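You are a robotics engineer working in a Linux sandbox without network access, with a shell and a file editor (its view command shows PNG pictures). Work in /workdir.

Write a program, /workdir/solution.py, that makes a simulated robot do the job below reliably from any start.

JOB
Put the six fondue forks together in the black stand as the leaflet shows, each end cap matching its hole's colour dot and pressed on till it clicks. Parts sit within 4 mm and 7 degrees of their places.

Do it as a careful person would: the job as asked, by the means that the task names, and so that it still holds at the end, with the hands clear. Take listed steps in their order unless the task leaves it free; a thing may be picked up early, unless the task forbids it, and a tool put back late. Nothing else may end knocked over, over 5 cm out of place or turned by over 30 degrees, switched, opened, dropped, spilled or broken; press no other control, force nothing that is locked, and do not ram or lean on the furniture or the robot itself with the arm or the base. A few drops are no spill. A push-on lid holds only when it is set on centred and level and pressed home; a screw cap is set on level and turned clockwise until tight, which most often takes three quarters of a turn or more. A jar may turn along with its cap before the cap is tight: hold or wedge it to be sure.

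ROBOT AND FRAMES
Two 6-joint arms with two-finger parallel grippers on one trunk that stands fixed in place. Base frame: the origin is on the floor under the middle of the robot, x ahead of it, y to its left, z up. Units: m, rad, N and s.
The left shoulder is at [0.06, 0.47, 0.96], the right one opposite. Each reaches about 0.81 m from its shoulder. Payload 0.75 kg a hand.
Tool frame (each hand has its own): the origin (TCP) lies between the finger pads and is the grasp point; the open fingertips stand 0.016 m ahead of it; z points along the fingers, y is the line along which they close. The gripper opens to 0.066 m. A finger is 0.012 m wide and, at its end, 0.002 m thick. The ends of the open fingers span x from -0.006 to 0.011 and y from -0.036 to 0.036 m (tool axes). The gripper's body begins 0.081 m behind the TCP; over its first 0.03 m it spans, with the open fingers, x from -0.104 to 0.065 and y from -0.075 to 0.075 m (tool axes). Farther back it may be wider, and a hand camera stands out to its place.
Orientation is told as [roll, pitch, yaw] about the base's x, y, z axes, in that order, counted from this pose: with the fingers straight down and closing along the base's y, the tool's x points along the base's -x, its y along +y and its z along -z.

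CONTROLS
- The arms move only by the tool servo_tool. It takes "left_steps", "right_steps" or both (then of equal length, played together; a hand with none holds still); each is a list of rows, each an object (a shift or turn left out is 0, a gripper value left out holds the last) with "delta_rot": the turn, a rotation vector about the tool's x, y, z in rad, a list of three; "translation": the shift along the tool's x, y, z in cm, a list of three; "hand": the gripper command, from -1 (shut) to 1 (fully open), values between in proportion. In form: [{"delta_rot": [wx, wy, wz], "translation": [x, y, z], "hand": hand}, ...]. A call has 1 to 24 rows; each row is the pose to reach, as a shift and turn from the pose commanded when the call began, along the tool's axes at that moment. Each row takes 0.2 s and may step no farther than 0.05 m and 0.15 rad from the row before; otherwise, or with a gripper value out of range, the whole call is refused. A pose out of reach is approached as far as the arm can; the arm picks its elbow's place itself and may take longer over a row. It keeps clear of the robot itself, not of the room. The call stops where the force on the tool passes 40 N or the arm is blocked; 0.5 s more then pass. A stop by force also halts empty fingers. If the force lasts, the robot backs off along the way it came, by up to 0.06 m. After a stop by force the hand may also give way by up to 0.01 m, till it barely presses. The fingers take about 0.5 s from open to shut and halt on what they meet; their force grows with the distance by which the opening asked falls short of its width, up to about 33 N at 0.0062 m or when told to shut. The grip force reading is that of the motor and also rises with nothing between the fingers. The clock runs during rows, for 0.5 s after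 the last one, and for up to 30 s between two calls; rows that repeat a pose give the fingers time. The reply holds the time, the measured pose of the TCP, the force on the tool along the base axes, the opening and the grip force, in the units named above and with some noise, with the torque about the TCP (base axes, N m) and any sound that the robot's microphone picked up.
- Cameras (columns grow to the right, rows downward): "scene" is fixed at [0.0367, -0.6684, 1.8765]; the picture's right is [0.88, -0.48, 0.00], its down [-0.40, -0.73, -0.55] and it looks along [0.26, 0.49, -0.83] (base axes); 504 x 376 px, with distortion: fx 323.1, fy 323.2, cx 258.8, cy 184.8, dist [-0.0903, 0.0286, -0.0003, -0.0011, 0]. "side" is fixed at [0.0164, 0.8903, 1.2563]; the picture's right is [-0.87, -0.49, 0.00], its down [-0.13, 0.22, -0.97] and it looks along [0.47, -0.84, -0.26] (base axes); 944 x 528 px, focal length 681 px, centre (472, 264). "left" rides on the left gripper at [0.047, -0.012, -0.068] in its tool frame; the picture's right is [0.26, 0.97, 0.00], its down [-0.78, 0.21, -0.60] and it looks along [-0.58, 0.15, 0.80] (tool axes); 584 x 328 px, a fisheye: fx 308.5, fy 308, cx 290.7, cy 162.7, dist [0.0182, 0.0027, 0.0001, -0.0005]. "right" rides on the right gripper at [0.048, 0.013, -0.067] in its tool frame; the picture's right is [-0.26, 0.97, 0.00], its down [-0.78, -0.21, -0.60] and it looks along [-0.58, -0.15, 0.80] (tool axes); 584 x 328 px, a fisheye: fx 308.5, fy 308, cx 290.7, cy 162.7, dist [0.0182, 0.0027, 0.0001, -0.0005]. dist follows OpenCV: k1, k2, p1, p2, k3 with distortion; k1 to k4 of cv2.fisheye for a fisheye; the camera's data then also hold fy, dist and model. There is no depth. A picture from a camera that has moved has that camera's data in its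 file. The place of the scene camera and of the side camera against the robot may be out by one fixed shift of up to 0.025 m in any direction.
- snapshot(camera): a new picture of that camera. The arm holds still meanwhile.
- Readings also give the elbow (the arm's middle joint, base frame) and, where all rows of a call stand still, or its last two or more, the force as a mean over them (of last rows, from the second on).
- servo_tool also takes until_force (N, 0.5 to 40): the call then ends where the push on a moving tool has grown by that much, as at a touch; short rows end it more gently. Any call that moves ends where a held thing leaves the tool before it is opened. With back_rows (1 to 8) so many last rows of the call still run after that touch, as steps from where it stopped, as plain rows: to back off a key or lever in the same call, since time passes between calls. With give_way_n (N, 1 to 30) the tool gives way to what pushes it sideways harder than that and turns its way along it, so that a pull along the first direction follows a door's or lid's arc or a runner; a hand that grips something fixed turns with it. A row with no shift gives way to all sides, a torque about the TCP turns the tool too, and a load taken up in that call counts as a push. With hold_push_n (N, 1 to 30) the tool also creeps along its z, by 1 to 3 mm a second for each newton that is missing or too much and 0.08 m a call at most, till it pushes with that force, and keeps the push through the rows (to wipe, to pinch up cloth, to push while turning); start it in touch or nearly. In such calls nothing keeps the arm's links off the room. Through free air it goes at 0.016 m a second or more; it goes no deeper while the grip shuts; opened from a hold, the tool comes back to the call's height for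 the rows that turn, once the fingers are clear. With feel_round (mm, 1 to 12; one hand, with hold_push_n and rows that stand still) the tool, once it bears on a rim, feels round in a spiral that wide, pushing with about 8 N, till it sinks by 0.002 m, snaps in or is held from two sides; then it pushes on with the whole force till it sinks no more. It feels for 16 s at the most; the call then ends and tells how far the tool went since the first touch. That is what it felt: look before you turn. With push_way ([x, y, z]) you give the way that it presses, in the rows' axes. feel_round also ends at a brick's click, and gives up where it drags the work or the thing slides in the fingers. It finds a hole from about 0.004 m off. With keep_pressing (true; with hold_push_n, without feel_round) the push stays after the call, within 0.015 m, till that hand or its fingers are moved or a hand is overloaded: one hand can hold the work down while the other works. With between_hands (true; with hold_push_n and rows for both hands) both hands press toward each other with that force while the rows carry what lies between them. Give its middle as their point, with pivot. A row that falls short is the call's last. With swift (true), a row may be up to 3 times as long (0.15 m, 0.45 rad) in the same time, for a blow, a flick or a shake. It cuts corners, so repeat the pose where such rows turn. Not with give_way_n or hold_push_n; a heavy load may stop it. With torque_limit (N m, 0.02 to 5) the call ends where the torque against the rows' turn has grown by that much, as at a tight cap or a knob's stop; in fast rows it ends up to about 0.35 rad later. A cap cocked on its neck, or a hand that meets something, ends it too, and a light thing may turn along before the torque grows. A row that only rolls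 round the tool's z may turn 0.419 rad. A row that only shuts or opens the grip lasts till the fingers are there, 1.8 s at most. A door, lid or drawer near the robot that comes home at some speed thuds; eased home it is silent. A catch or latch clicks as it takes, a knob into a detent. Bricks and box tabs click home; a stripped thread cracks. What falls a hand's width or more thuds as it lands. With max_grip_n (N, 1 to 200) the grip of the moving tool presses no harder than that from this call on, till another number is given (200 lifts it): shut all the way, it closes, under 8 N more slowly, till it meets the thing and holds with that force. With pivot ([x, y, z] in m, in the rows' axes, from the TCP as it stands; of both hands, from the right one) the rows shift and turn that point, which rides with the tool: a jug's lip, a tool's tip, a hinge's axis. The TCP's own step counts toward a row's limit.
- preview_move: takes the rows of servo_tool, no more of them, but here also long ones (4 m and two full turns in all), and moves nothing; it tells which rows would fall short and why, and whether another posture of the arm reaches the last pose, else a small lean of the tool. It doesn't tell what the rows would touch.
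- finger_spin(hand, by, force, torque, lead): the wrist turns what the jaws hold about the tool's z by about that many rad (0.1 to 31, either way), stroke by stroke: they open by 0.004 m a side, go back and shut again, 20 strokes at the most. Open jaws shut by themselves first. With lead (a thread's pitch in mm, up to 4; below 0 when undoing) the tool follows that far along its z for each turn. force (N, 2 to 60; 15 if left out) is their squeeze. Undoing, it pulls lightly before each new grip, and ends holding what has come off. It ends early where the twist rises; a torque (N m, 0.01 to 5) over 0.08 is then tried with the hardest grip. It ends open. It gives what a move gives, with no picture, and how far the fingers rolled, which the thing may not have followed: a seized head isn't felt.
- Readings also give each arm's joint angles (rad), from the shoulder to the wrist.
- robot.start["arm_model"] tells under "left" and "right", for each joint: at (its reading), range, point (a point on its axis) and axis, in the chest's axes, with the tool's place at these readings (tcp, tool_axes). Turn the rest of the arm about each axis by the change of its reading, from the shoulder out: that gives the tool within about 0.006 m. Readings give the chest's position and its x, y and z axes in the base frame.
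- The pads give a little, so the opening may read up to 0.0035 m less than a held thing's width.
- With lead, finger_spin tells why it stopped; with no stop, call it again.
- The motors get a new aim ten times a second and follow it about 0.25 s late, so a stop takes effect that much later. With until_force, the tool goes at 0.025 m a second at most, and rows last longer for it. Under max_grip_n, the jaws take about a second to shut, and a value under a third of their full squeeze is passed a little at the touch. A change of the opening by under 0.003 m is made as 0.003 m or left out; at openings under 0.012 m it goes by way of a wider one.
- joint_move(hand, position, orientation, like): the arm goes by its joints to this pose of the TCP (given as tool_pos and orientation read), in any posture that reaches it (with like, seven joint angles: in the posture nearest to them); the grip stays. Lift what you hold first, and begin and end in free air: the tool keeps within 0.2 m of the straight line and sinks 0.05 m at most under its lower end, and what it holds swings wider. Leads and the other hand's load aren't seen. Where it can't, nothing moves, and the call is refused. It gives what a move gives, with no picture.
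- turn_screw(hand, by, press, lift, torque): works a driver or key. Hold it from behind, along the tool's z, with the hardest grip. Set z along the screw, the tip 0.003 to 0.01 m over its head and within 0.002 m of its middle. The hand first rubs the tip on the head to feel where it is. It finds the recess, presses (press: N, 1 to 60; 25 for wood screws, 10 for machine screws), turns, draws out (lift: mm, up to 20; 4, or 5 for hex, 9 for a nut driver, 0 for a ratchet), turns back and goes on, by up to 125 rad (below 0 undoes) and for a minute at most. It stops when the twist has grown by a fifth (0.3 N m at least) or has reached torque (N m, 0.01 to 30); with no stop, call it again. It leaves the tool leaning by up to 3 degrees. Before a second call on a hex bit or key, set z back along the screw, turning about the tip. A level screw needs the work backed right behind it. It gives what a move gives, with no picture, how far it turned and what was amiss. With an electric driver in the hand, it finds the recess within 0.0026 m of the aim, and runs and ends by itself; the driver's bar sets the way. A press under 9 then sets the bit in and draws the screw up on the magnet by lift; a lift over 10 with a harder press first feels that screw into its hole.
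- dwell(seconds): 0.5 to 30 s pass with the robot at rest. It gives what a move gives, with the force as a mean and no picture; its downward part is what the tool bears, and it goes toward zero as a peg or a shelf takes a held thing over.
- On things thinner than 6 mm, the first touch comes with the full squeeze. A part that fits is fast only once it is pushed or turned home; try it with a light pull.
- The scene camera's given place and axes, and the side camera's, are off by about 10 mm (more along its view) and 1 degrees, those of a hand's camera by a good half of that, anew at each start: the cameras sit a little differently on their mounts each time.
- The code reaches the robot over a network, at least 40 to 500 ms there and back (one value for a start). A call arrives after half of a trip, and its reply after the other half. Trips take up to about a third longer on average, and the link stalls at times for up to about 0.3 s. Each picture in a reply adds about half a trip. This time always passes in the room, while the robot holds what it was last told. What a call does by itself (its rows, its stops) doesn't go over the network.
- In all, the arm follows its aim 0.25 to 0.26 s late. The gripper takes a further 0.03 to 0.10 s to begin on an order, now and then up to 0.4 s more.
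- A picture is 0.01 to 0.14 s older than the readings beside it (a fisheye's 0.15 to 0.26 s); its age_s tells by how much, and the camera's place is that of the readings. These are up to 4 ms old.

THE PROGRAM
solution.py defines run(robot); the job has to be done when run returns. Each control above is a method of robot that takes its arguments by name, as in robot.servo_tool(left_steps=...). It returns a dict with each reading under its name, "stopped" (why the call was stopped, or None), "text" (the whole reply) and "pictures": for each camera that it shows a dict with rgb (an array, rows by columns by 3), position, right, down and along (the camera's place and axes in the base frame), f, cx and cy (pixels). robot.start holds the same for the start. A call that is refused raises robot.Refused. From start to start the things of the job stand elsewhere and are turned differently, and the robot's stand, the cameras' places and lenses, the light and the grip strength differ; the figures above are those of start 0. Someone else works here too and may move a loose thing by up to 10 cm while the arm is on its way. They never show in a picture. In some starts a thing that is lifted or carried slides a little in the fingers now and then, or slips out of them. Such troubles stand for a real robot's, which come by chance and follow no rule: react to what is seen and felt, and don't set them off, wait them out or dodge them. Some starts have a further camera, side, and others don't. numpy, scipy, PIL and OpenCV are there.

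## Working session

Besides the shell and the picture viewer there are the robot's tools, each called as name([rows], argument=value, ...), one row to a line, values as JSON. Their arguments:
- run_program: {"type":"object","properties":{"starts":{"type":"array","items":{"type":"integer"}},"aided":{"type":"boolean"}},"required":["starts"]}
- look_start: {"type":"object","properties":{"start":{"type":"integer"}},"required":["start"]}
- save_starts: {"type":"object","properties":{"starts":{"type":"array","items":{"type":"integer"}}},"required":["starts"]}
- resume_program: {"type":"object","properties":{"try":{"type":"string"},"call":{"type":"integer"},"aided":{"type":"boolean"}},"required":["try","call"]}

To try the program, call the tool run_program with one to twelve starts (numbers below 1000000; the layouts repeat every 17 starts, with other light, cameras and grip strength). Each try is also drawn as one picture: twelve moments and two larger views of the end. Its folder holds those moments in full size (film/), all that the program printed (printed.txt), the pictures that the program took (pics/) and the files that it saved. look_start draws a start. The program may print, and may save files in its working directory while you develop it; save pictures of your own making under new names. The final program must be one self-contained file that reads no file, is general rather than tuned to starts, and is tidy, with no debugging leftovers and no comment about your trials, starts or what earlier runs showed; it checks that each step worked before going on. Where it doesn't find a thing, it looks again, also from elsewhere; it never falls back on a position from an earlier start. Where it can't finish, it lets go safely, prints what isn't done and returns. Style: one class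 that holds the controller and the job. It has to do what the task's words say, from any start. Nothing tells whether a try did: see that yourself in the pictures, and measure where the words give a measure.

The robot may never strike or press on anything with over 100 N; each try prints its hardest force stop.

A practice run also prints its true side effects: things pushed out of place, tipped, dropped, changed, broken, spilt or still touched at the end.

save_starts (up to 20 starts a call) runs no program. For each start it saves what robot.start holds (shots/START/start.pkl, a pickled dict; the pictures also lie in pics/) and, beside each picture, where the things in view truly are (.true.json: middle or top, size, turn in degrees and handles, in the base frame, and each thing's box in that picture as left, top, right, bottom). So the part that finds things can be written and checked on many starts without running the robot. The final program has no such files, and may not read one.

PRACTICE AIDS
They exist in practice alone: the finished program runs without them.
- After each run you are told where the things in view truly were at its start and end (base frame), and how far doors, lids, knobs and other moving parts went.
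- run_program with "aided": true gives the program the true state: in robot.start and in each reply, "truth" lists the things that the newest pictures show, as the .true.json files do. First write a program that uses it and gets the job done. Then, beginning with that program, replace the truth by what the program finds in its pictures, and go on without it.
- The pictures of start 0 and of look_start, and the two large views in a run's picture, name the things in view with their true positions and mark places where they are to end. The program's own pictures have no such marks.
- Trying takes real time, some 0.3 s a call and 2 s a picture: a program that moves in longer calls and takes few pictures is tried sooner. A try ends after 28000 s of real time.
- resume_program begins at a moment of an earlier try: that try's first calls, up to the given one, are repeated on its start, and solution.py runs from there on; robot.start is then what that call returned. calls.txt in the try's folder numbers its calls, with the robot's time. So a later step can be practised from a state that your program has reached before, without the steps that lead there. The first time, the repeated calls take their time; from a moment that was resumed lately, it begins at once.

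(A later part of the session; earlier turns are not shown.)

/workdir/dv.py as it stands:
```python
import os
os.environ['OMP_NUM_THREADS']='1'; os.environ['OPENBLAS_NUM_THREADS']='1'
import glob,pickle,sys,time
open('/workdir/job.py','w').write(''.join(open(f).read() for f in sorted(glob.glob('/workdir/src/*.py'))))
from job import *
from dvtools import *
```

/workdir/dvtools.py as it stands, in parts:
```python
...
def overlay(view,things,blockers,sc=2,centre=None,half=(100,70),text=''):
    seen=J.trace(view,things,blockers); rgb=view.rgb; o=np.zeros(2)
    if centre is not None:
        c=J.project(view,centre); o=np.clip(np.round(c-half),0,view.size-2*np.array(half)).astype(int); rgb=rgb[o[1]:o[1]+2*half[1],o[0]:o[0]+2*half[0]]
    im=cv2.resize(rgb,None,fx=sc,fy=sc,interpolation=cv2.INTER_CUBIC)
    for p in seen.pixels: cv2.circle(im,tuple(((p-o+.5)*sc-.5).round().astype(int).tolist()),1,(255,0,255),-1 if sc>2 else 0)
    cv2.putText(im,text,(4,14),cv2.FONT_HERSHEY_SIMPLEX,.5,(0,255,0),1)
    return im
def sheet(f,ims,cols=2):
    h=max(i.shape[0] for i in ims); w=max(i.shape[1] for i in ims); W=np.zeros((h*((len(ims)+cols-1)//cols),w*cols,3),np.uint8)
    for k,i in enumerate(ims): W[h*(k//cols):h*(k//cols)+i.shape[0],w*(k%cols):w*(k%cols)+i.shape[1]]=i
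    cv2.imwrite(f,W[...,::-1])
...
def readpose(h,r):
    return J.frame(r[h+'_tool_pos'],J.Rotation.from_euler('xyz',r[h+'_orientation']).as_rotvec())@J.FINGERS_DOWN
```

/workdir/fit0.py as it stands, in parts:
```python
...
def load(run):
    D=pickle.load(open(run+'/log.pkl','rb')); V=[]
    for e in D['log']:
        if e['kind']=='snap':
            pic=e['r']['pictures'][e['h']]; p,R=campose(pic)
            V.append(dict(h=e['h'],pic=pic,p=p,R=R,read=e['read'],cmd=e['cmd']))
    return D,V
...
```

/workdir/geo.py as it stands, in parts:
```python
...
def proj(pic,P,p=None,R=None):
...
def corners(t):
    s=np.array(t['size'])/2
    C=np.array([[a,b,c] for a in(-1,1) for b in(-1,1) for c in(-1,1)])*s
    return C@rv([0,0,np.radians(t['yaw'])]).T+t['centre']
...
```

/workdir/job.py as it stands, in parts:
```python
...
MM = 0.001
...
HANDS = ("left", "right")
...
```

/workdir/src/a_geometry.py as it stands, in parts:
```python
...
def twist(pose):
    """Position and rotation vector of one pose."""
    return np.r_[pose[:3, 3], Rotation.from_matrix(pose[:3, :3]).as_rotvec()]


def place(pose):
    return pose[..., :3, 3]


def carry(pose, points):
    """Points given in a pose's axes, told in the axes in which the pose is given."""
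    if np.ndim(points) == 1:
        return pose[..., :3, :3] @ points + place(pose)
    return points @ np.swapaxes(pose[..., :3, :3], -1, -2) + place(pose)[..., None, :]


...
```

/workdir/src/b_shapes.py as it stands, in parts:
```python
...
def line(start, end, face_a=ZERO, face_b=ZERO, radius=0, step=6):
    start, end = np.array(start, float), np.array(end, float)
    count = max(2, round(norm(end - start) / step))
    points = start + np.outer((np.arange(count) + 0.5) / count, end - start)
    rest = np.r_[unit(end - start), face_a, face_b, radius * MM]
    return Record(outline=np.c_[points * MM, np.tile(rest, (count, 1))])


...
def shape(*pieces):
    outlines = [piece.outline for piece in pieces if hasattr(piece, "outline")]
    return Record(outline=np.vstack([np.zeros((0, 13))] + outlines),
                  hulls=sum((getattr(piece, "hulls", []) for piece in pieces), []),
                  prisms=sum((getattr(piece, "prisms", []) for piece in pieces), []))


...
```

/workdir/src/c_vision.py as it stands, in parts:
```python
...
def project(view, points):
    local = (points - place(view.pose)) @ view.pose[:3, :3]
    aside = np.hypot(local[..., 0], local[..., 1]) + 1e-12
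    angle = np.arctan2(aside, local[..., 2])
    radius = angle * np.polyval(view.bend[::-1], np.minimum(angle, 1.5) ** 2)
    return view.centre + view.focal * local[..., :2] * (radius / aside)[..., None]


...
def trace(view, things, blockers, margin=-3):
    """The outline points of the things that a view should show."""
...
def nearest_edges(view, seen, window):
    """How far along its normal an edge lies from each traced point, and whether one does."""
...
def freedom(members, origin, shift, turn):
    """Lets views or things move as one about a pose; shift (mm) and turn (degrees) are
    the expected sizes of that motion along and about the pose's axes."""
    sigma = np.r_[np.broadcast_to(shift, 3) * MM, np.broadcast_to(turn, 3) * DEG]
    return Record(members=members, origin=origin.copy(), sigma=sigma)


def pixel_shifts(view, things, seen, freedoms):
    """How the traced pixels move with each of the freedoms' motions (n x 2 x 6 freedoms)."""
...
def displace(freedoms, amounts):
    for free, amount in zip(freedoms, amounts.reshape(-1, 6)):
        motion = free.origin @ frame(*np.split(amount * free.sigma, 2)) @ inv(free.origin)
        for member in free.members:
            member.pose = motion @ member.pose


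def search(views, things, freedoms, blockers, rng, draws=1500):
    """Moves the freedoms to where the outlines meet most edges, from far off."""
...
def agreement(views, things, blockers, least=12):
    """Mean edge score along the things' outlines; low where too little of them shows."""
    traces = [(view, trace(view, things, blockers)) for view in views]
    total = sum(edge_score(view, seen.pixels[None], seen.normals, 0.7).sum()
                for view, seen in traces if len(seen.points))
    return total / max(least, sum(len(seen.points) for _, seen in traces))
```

View /workdir/v/a.png

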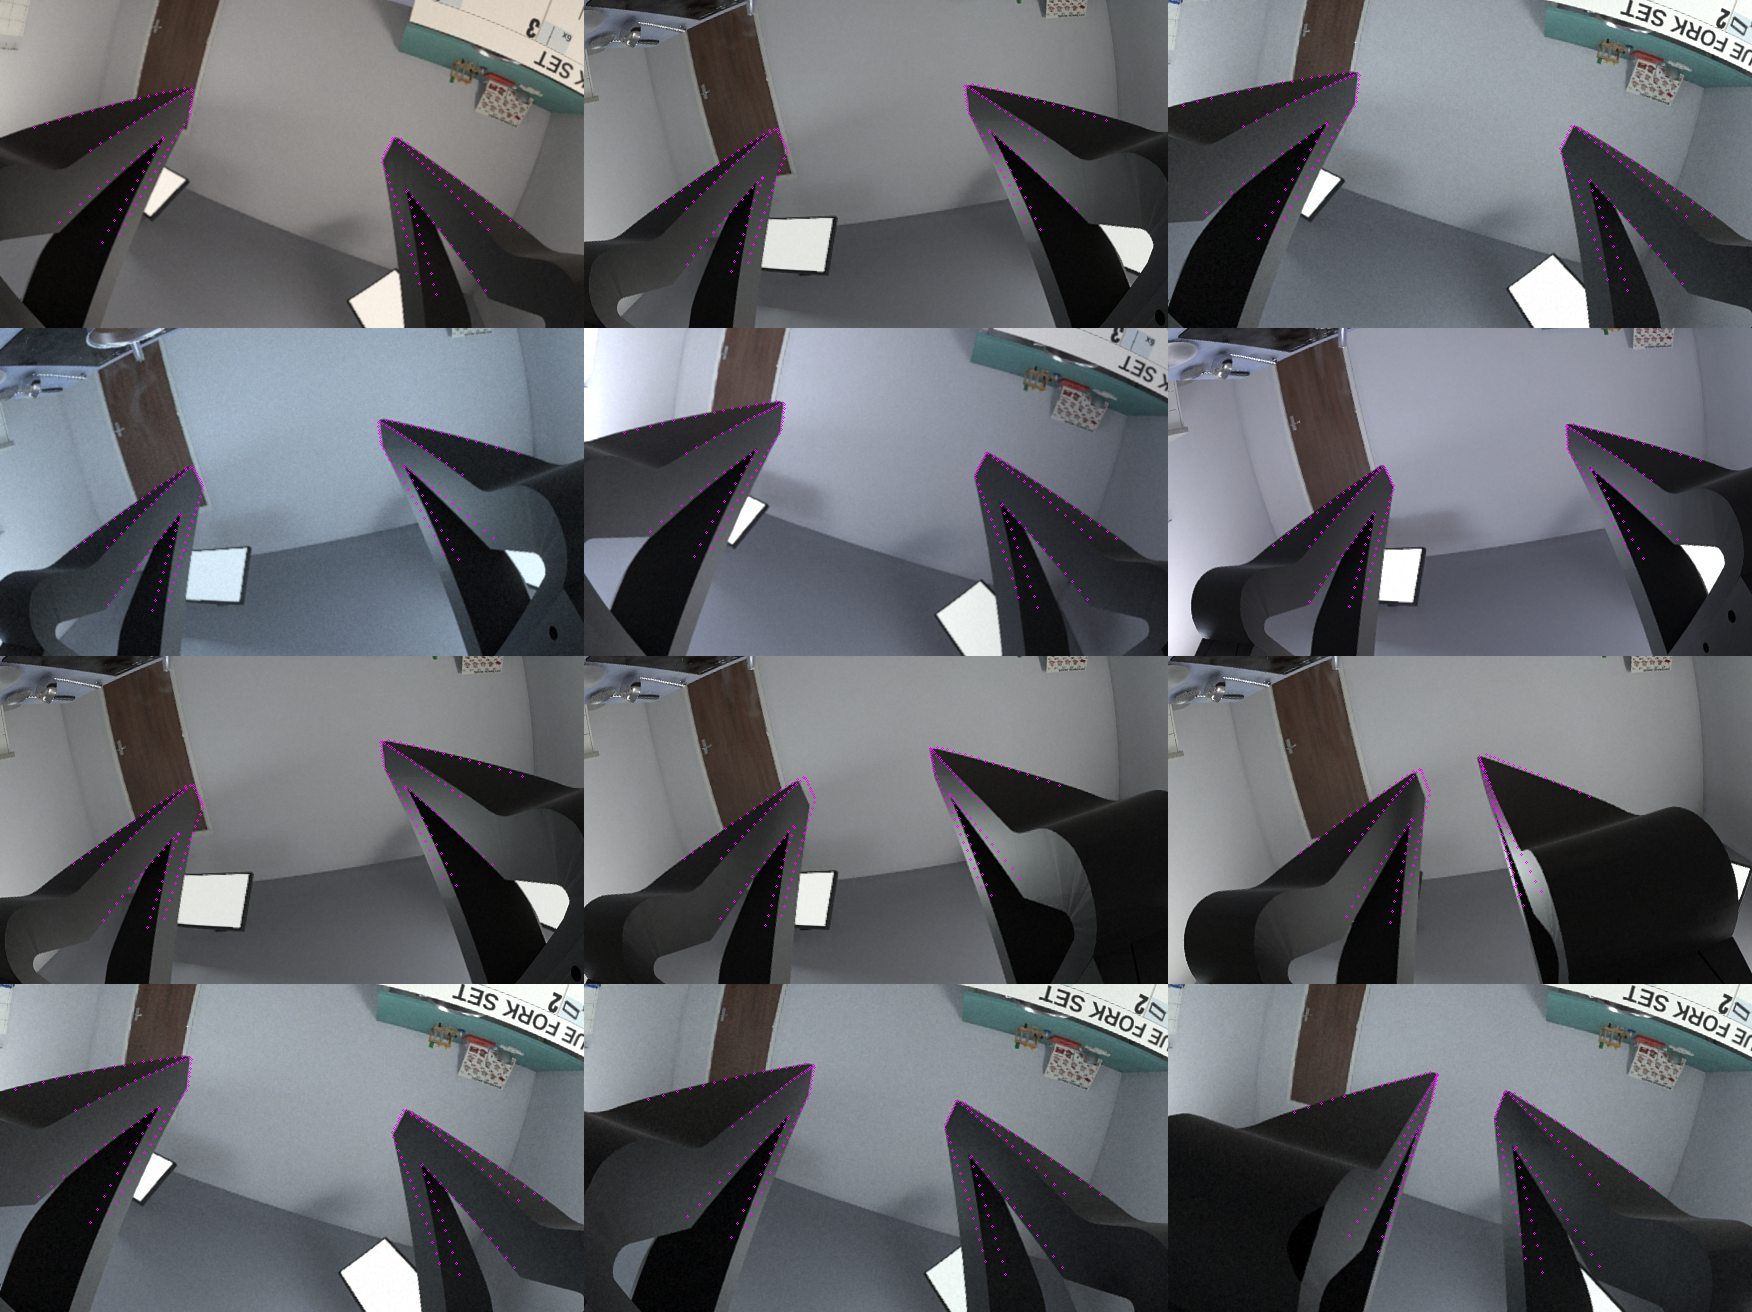

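```bash
cd /workdir; cat > f2.py <<'E'
from dv import *
rng=np.random.default_rng(0)
P,E,groups=pickle.load(open('v/fing.pkl','rb'))
v=groups[1][2][0]
def ray(v,u):
    r=least_squares(lambda x:project(v,place(v.pose)+v.pose[:3,:3]@np.r_[x,1])-u,[0,0]); return v.pose[:3,:3]@np.r_[r.x,1]
def tri(a,ul,ur,z):
    rows=[];rhs=[]
    for f,u in zip(v.f,(ur,ul)):
        e=carry(inv(f.pose),place(v.pose))*1000; d=inv(f.pose)[:3,:3]@ray(v,np.array(u)); n=np.cross(d,a-e); rows.append(n); rhs.append(n@e)
    return np.linalg.solve(rows+[Z],rhs+[z])
P['F']=tri(P['B'],(181.5,230),(436.5,230),-36); P['WF']=tri(P['W'],(154,281),(470,262.5),-36); print(P)
P['B2']=P['B']+(P['F']-P['B'])*.19; P['A2']=P['A']+(P['N']-P['A'])*.2
E=[('A','B',1.5),('A','A2',3),('A2','N',3),('AO','NO',3),('B','B2',3),('B2','F',3),('W','WB',3),('W','WF',3)]
P0={k:v.copy() for k,v in P.items()}
def mk(P): return shape(*(line(P[a],P[b],step=norm(P0[a]-P0[b])/round(norm(P0[a]-P0[b])/s)) for a,b,s in E))
keys=[(k,j) for k in P for j in range(3) if j<2 or k=='W']
def setshape():
    s=mk(P)
    for h,m,V in groups:
        for v in V:
            for f in v.f: f.shape=s
setshape()
for h,m,V in groups:
    v=V[0]; v.pose=m.copy(); search([v],v.f,[freedom([v],v.pose,5,1)],[],rng,6000); search([v],v.f,[freedom([v],v.pose,2,.5)],[],rng)
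    for w in V: w.pose=v.pose.copy()
nk=len(keys); tot=np.zeros((len(groups),6))
for win in (6,5,4,3,3,2,2,2,1.5,1.5):
    n=nk+6*len(groups); H=np.eye(n)*1e-1; b=np.zeros(n); ms=[]
    S=[mk({**P,k:P[k]+np.eye(3)[j]*.01}) for k,j in keys]; frs=[]
    for g,(h,m,V) in enumerate(groups):
        fr=freedom(V,V[0].pose,1,.2); frs.append(fr); sl=slice(nk+6*g,nk+6*g+6)
        cur=twist(inv(m)@V[0].pose)/fr.sigma; H[sl,sl]+=np.eye(6)*.2; b[sl]-=cur*.2
        for v in V:
            se=trace(v,v.f,[],1000); miss,ok=nearest_edges(v,se,win)
            near=0 if h=='right' else 1
            if v.w<.03: ok&=(se.owners!=near)
            A=np.zeros((len(miss),n)); A[:,sl]=np.einsum('ni,nik->nk',se.normals,pixel_shifts(v,v.f,se,[fr]))
            for i,s in enumerate(S):
                A[:,i]=((project(v,np.vstack([carry(f.pose,s.outline[:,:3]) for f in v.f]))-se.pixels)*se.normals).sum(1)/.01
            W=ok/(1+(miss/(win/3))**2); H+=A.T@(A*W[:,None]); b+=A.T@(W*miss); ms.append(miss[ok])
    x=np.linalg.solve(H,b)
    for (k,j),d in zip(keys,x): P[k][j]+=d
    displace(frs,x[nk:]); setshape(); print(win,np.median(abs(np.concatenate(ms))).round(2),len(np.concatenate(ms)),end='; ')
print(); print({k:v.round(2).tolist() for k,v in P.items()})
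for h,m,V in groups: print(h,twist(inv(m)@V[0].pose)*1000,place(V[0].pose)*1000,[round(agreement([v],v.f,[]),2).item() for v in V])
sheet('v/a.png',[overlay(v,v.f,[],2) for v in (groups[1][2][0],groups[1][2][2],groups[2][2][0],groups[2][2][1])],2)
pickle.dump((P,E,groups),open('v/fing2.pkl','wb'))
E
python3 f2.py
```

```text
{'A': array([ 7.4,  0. , 16. ]), 'B': array([-2.5,  0. , 16. ]), 'AO': array([ 7.4,  1.8, 16. ]), 'N': array([ 17. ,   5.5, -34. ]), 'NO': array([ 15.,  23., -29.]), 'F': array([-15.17,   4.39, -36.  ]), 'W': array([ 0.8 ,  2.05, -1.8 ]), 'WB': array([  6.1,  10. , -42. ]), 'WF': array([-13.  ,   8.51, -36.  ])}
6 1.16 2291; 5 0.41 2421; 4 0.2 2429; 3 0.16 2425; 3 0.16 2425; 2 0.16 2416; 2 0.16 2416; 2 0.15 2414; 1.5 0.15 2409; 1.5 0.15 2408; 
{'A': [6.78, -0.08, 16.0], 'B': [-3.66, -0.18, 16.0], 'AO': [6.0, 1.9, 16.0], 'N': [15.43, 5.48, -34.0], 'NO': [15.01, 21.39, -29.0], 'F': [-22.14, 4.86, -36.0], 'W': [-0.29, 1.82, -1.91], 'WB': [7.59, 5.81, -42.0], 'WF': [-12.82, 5.28, -36.0], 'B2': [-7.34, 0.82, 6.12], 'A2': [7.95, 1.13, 6.0]}
left [ 1.85 -0.26  0.56 -4.05 -8.54 -4.01] [ 47.5  -11.93 -66.98] [0.79, 0.84, 0.83]
right [ 1.79  0.56 -1.25 -0.77  4.86 -1.06] [ 46.69  14.85 -69.87] [0.82, 0.85, 0.83]
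left [-0.61  3.2   7.58  4.08 -3.19 -0.9 ] [ 40.18 -12.53 -63.56] [0.84, 0.83, 0.81]
right [ 1.2  -0.42 -5.88  2.89  1.4   2.94] [ 50.24  14.96 -73.17] [0.83, 0.85, 0.84]
left [-1.71  3.62  1.91 -4.52 -1.89 -1.93] [ 42.88 -14.32 -68.7 ] [0.81, 0.79, 0.81]
right [ -6.65  -0.14 -10.52   1.54   0.75  -9.19] [ 54.77   8.42 -77.08] [0.85, 0.87, 0.83]
```

View /workdir/v/a.png

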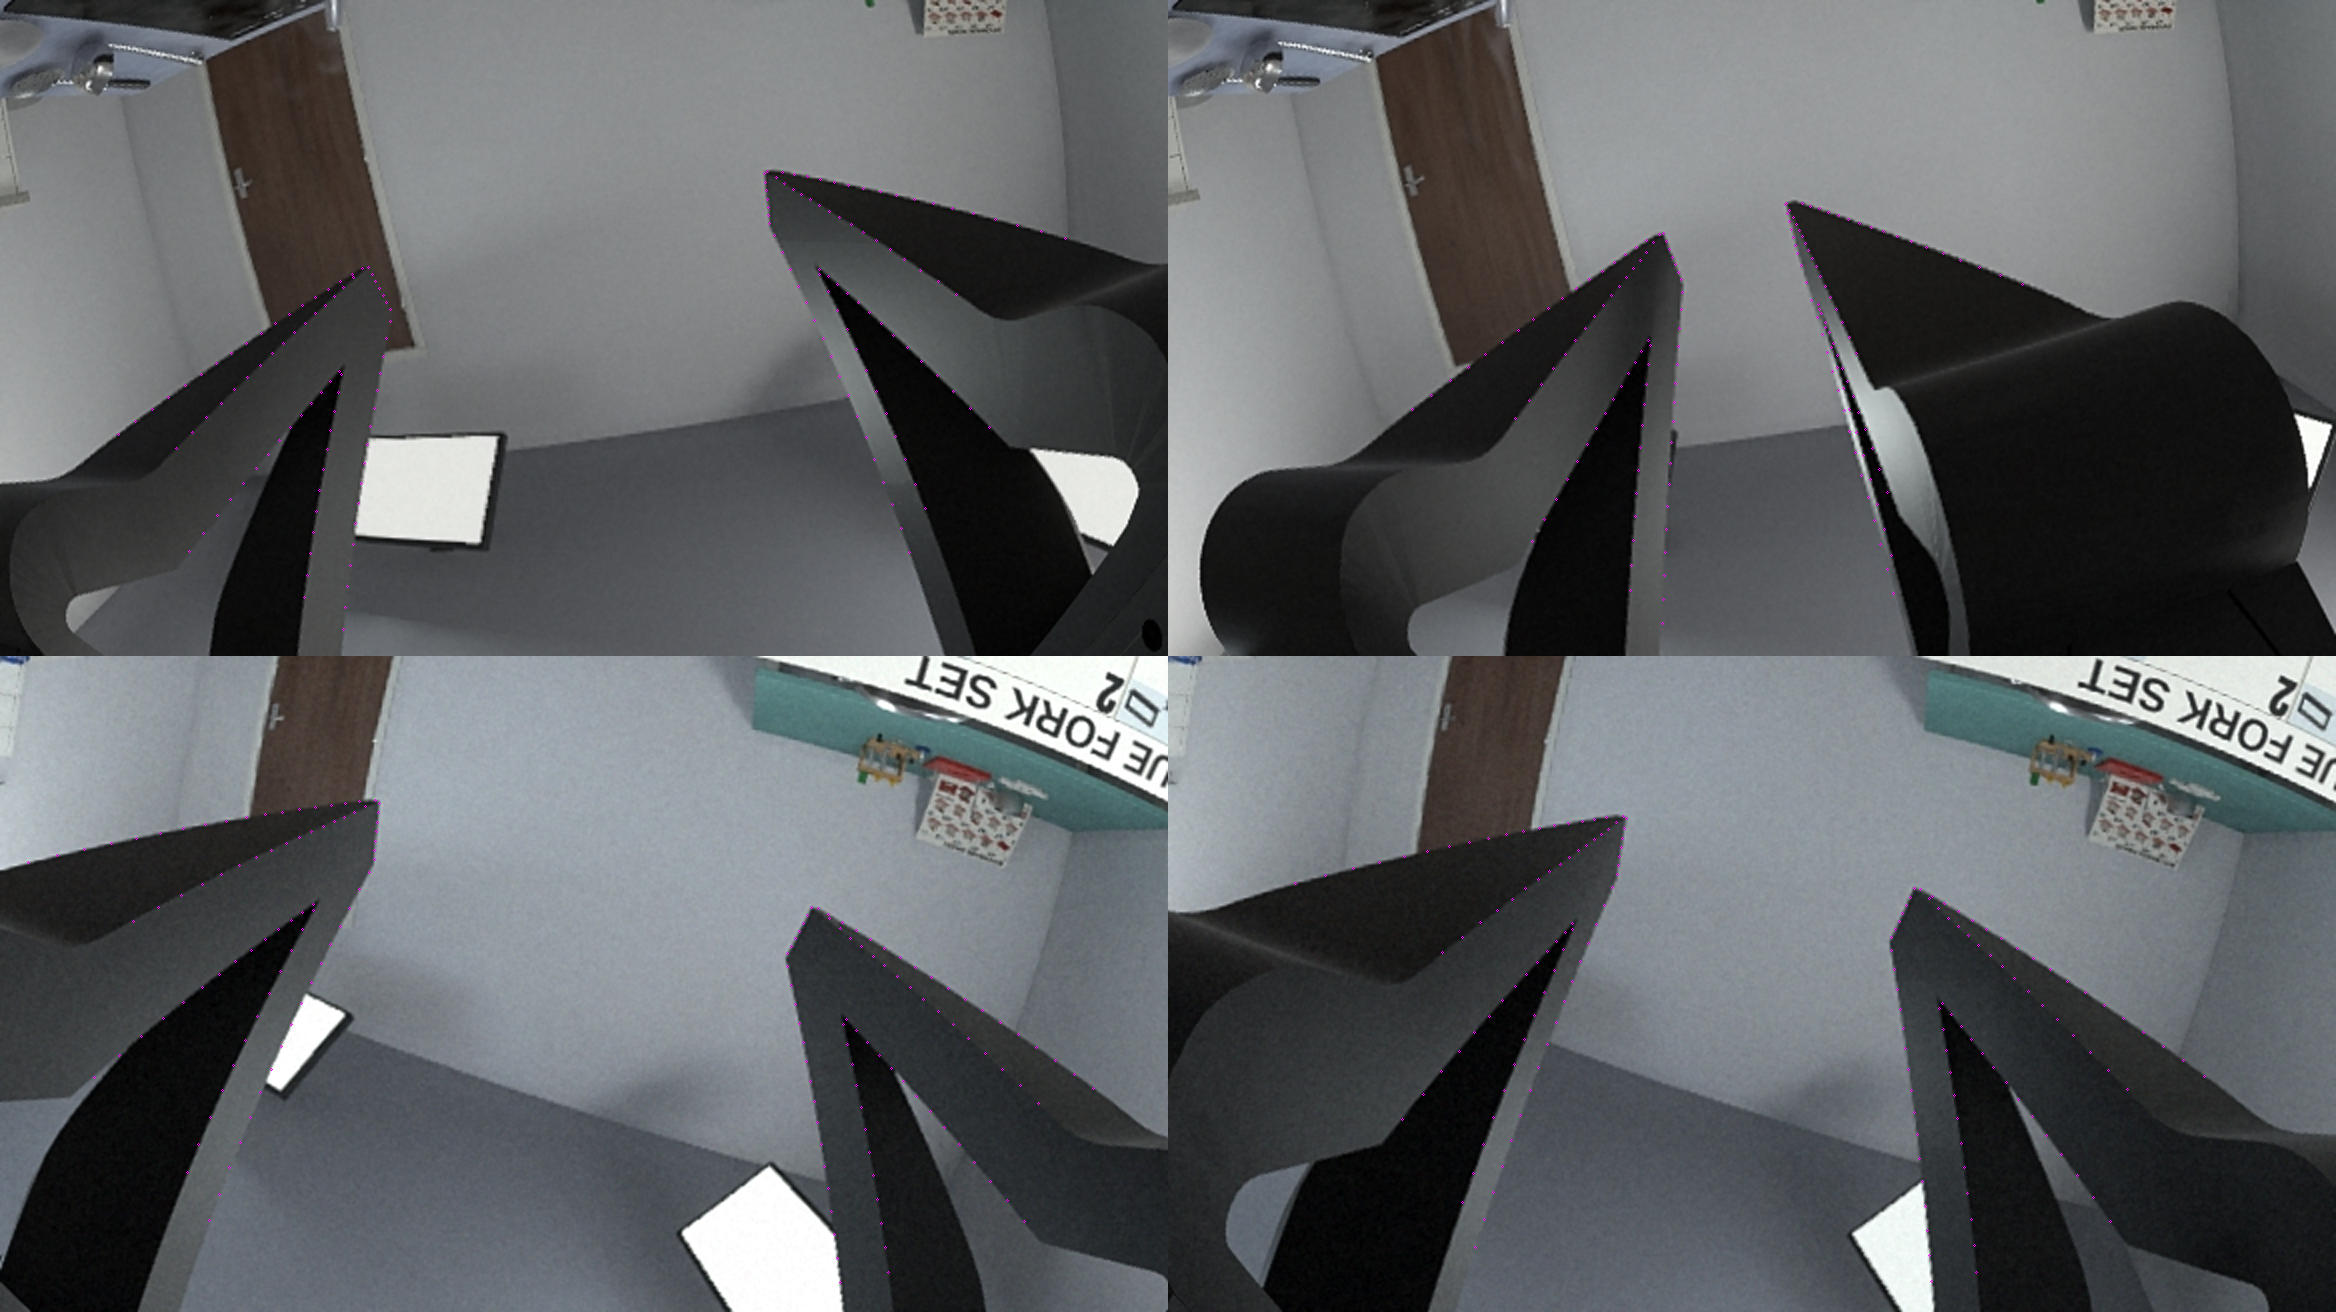

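```bash
cd /workdir; python3 - <<'E'
import pickle,glob,numpy as np,cv2
import geo
from dv import *
ims=[]
for k in range(17):
    s=pickle.load(open(f'shots/{k}/start.pkl','rb'))
    if 'side' in s['pictures']:
        pic=s['pictures']['side']
        for h in HANDS:
            T=readpose(h,s); u=geo.proj(pic,carry(T,-.09*Z)); d=norm(place(T)-pic['position'])
            if 100<u[0]<850 and 40<u[1]: ims.append((d,k,h,u,pic,T))
ims.sort(key=lambda t:-t[3][1]); print([(round(float(i[0]),2),i[1],i[2],i[3].round().tolist()) for i in ims][:12])
out=[]
for d,k,h,u,pic,T in ims[:2]+[i for i in ims if i[2]=='left'][:2]:
    im=pic['rgb'].copy(); im=(255*(im/255)**.6).astype(np.uint8); r=int(681*.17/d); o=np.maximum(u.astype(int)-r,0); sc=600/(2*r); im=cv2.resize(im[o[1]:o[1]+2*r,o[0]:o[0]+2*r],None,fx=sc,fy=sc,interpolation=cv2.INTER_CUBIC)
    for p in np.r_[corners((-19.5,0,-96),(169,150,30)),[[0,0,0],[47,0,-68],[0,0,-200]]]: cv2.circle(im,((geo.proj(pic,carry(T,p*MM))-o)*sc).astype(int).tolist(),3,(255,0,255),-1)
    out.append(im)
sheet('v/a.png',out,4)
E
```

```text
[(0.73, 8, 'right', [392.0, 766.0]), (0.58, 13, 'right', [450.0, 612.0]), (0.81, 12, 'right', [117.0, 587.0]), (1.39, 5, 'right', [478.0, 251.0]), (1.26, 10, 'right', [594.0, 245.0]), (0.88, 16, 'right', [658.0, 242.0]), (0.69, 3, 'right', [344.0, 231.0]), (1.51, 5, 'left', [420.0, 205.0]), (1.62, 11, 'left', [530.0, 200.0]), (1.95, 10, 'left', [396.0, 198.0]), (1.47, 16, 'left', [346.0, 192.0]), (1.24, 4, 'left', [511.0, 177.0])]Traceback (most recent call last):
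  File "<stdin>", line 15, in <module>
cv2.error: OpenCV(4.12.0) /io/opencv/modules/imgproc/src/resize.cpp:4208: error: (-215:Assertion failed) !ssize.empty() in function 'resize'
```

View /workdir/v/a.png

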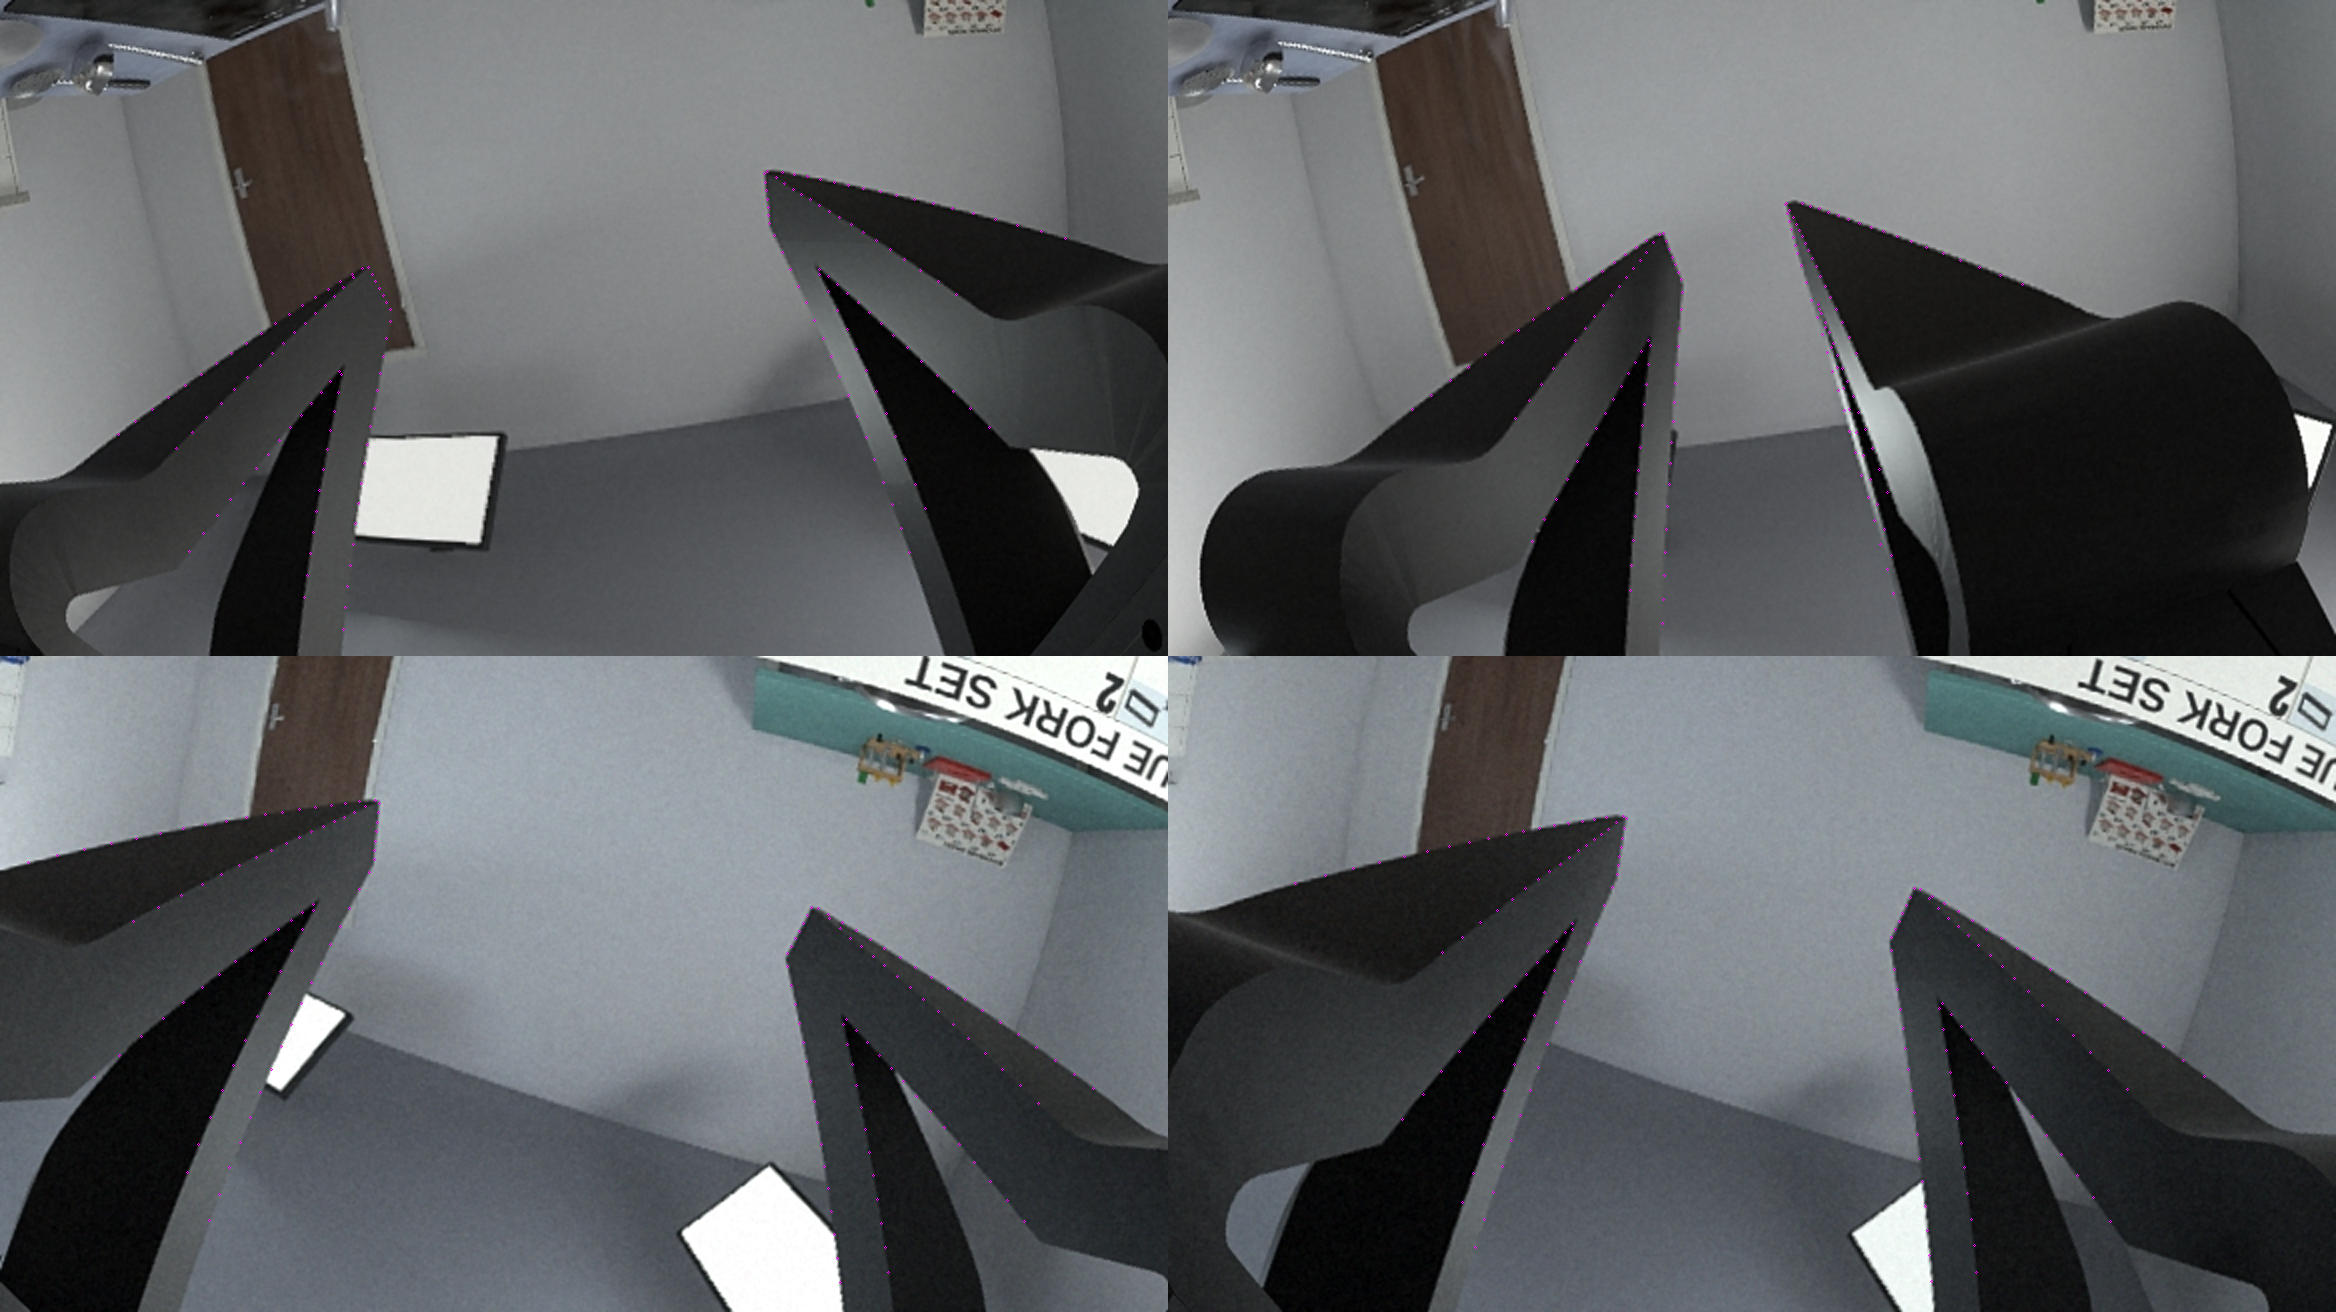

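```bash
cd /workdir; python3 - <<'E'
import pickle,glob,numpy as np,cv2
import geo
from dv import *
ims=[]
for k in range(17):
    s=pickle.load(open(f'shots/{k}/start.pkl','rb'))
    if 'side' in s['pictures']:
        pic=s['pictures']['side']
        for h in HANDS:
            T=readpose(h,s); u=geo.proj(pic,carry(T,-.09*Z)); d=norm(place(T)-pic['position'])
            if 100<u[0]<850 and 80<u[1]<400: ims.append((d,k,h,u,pic,T))
ims.sort(key=lambda t:t[0])
out=[]
for d,k,h,u,pic,T in ims[:3]:
    im=pic['rgb'].copy(); im=(255*(im/255)**.6).astype(np.uint8); r=int(681*.17/d); o=np.maximum(u.astype(int)-r,0); sc=520/(2*r); im=cv2.resize(im[o[1]:o[1]+2*r,o[0]:o[0]+2*r],None,fx=sc,fy=sc,interpolation=cv2.INTER_CUBIC)
    for p in np.r_[corners((-19.5,0,-96),(169,150,30)),[[0,0,0],[47,0,-68],[0,0,-200]]]: cv2.circle(im,((geo.proj(pic,carry(T,p*MM))-o)*sc).astype(int).tolist(),3,(255,0,255),-1)
    out.append(im)
sheet('v/a.png',out,3)
E
```

```text
(no output)
```

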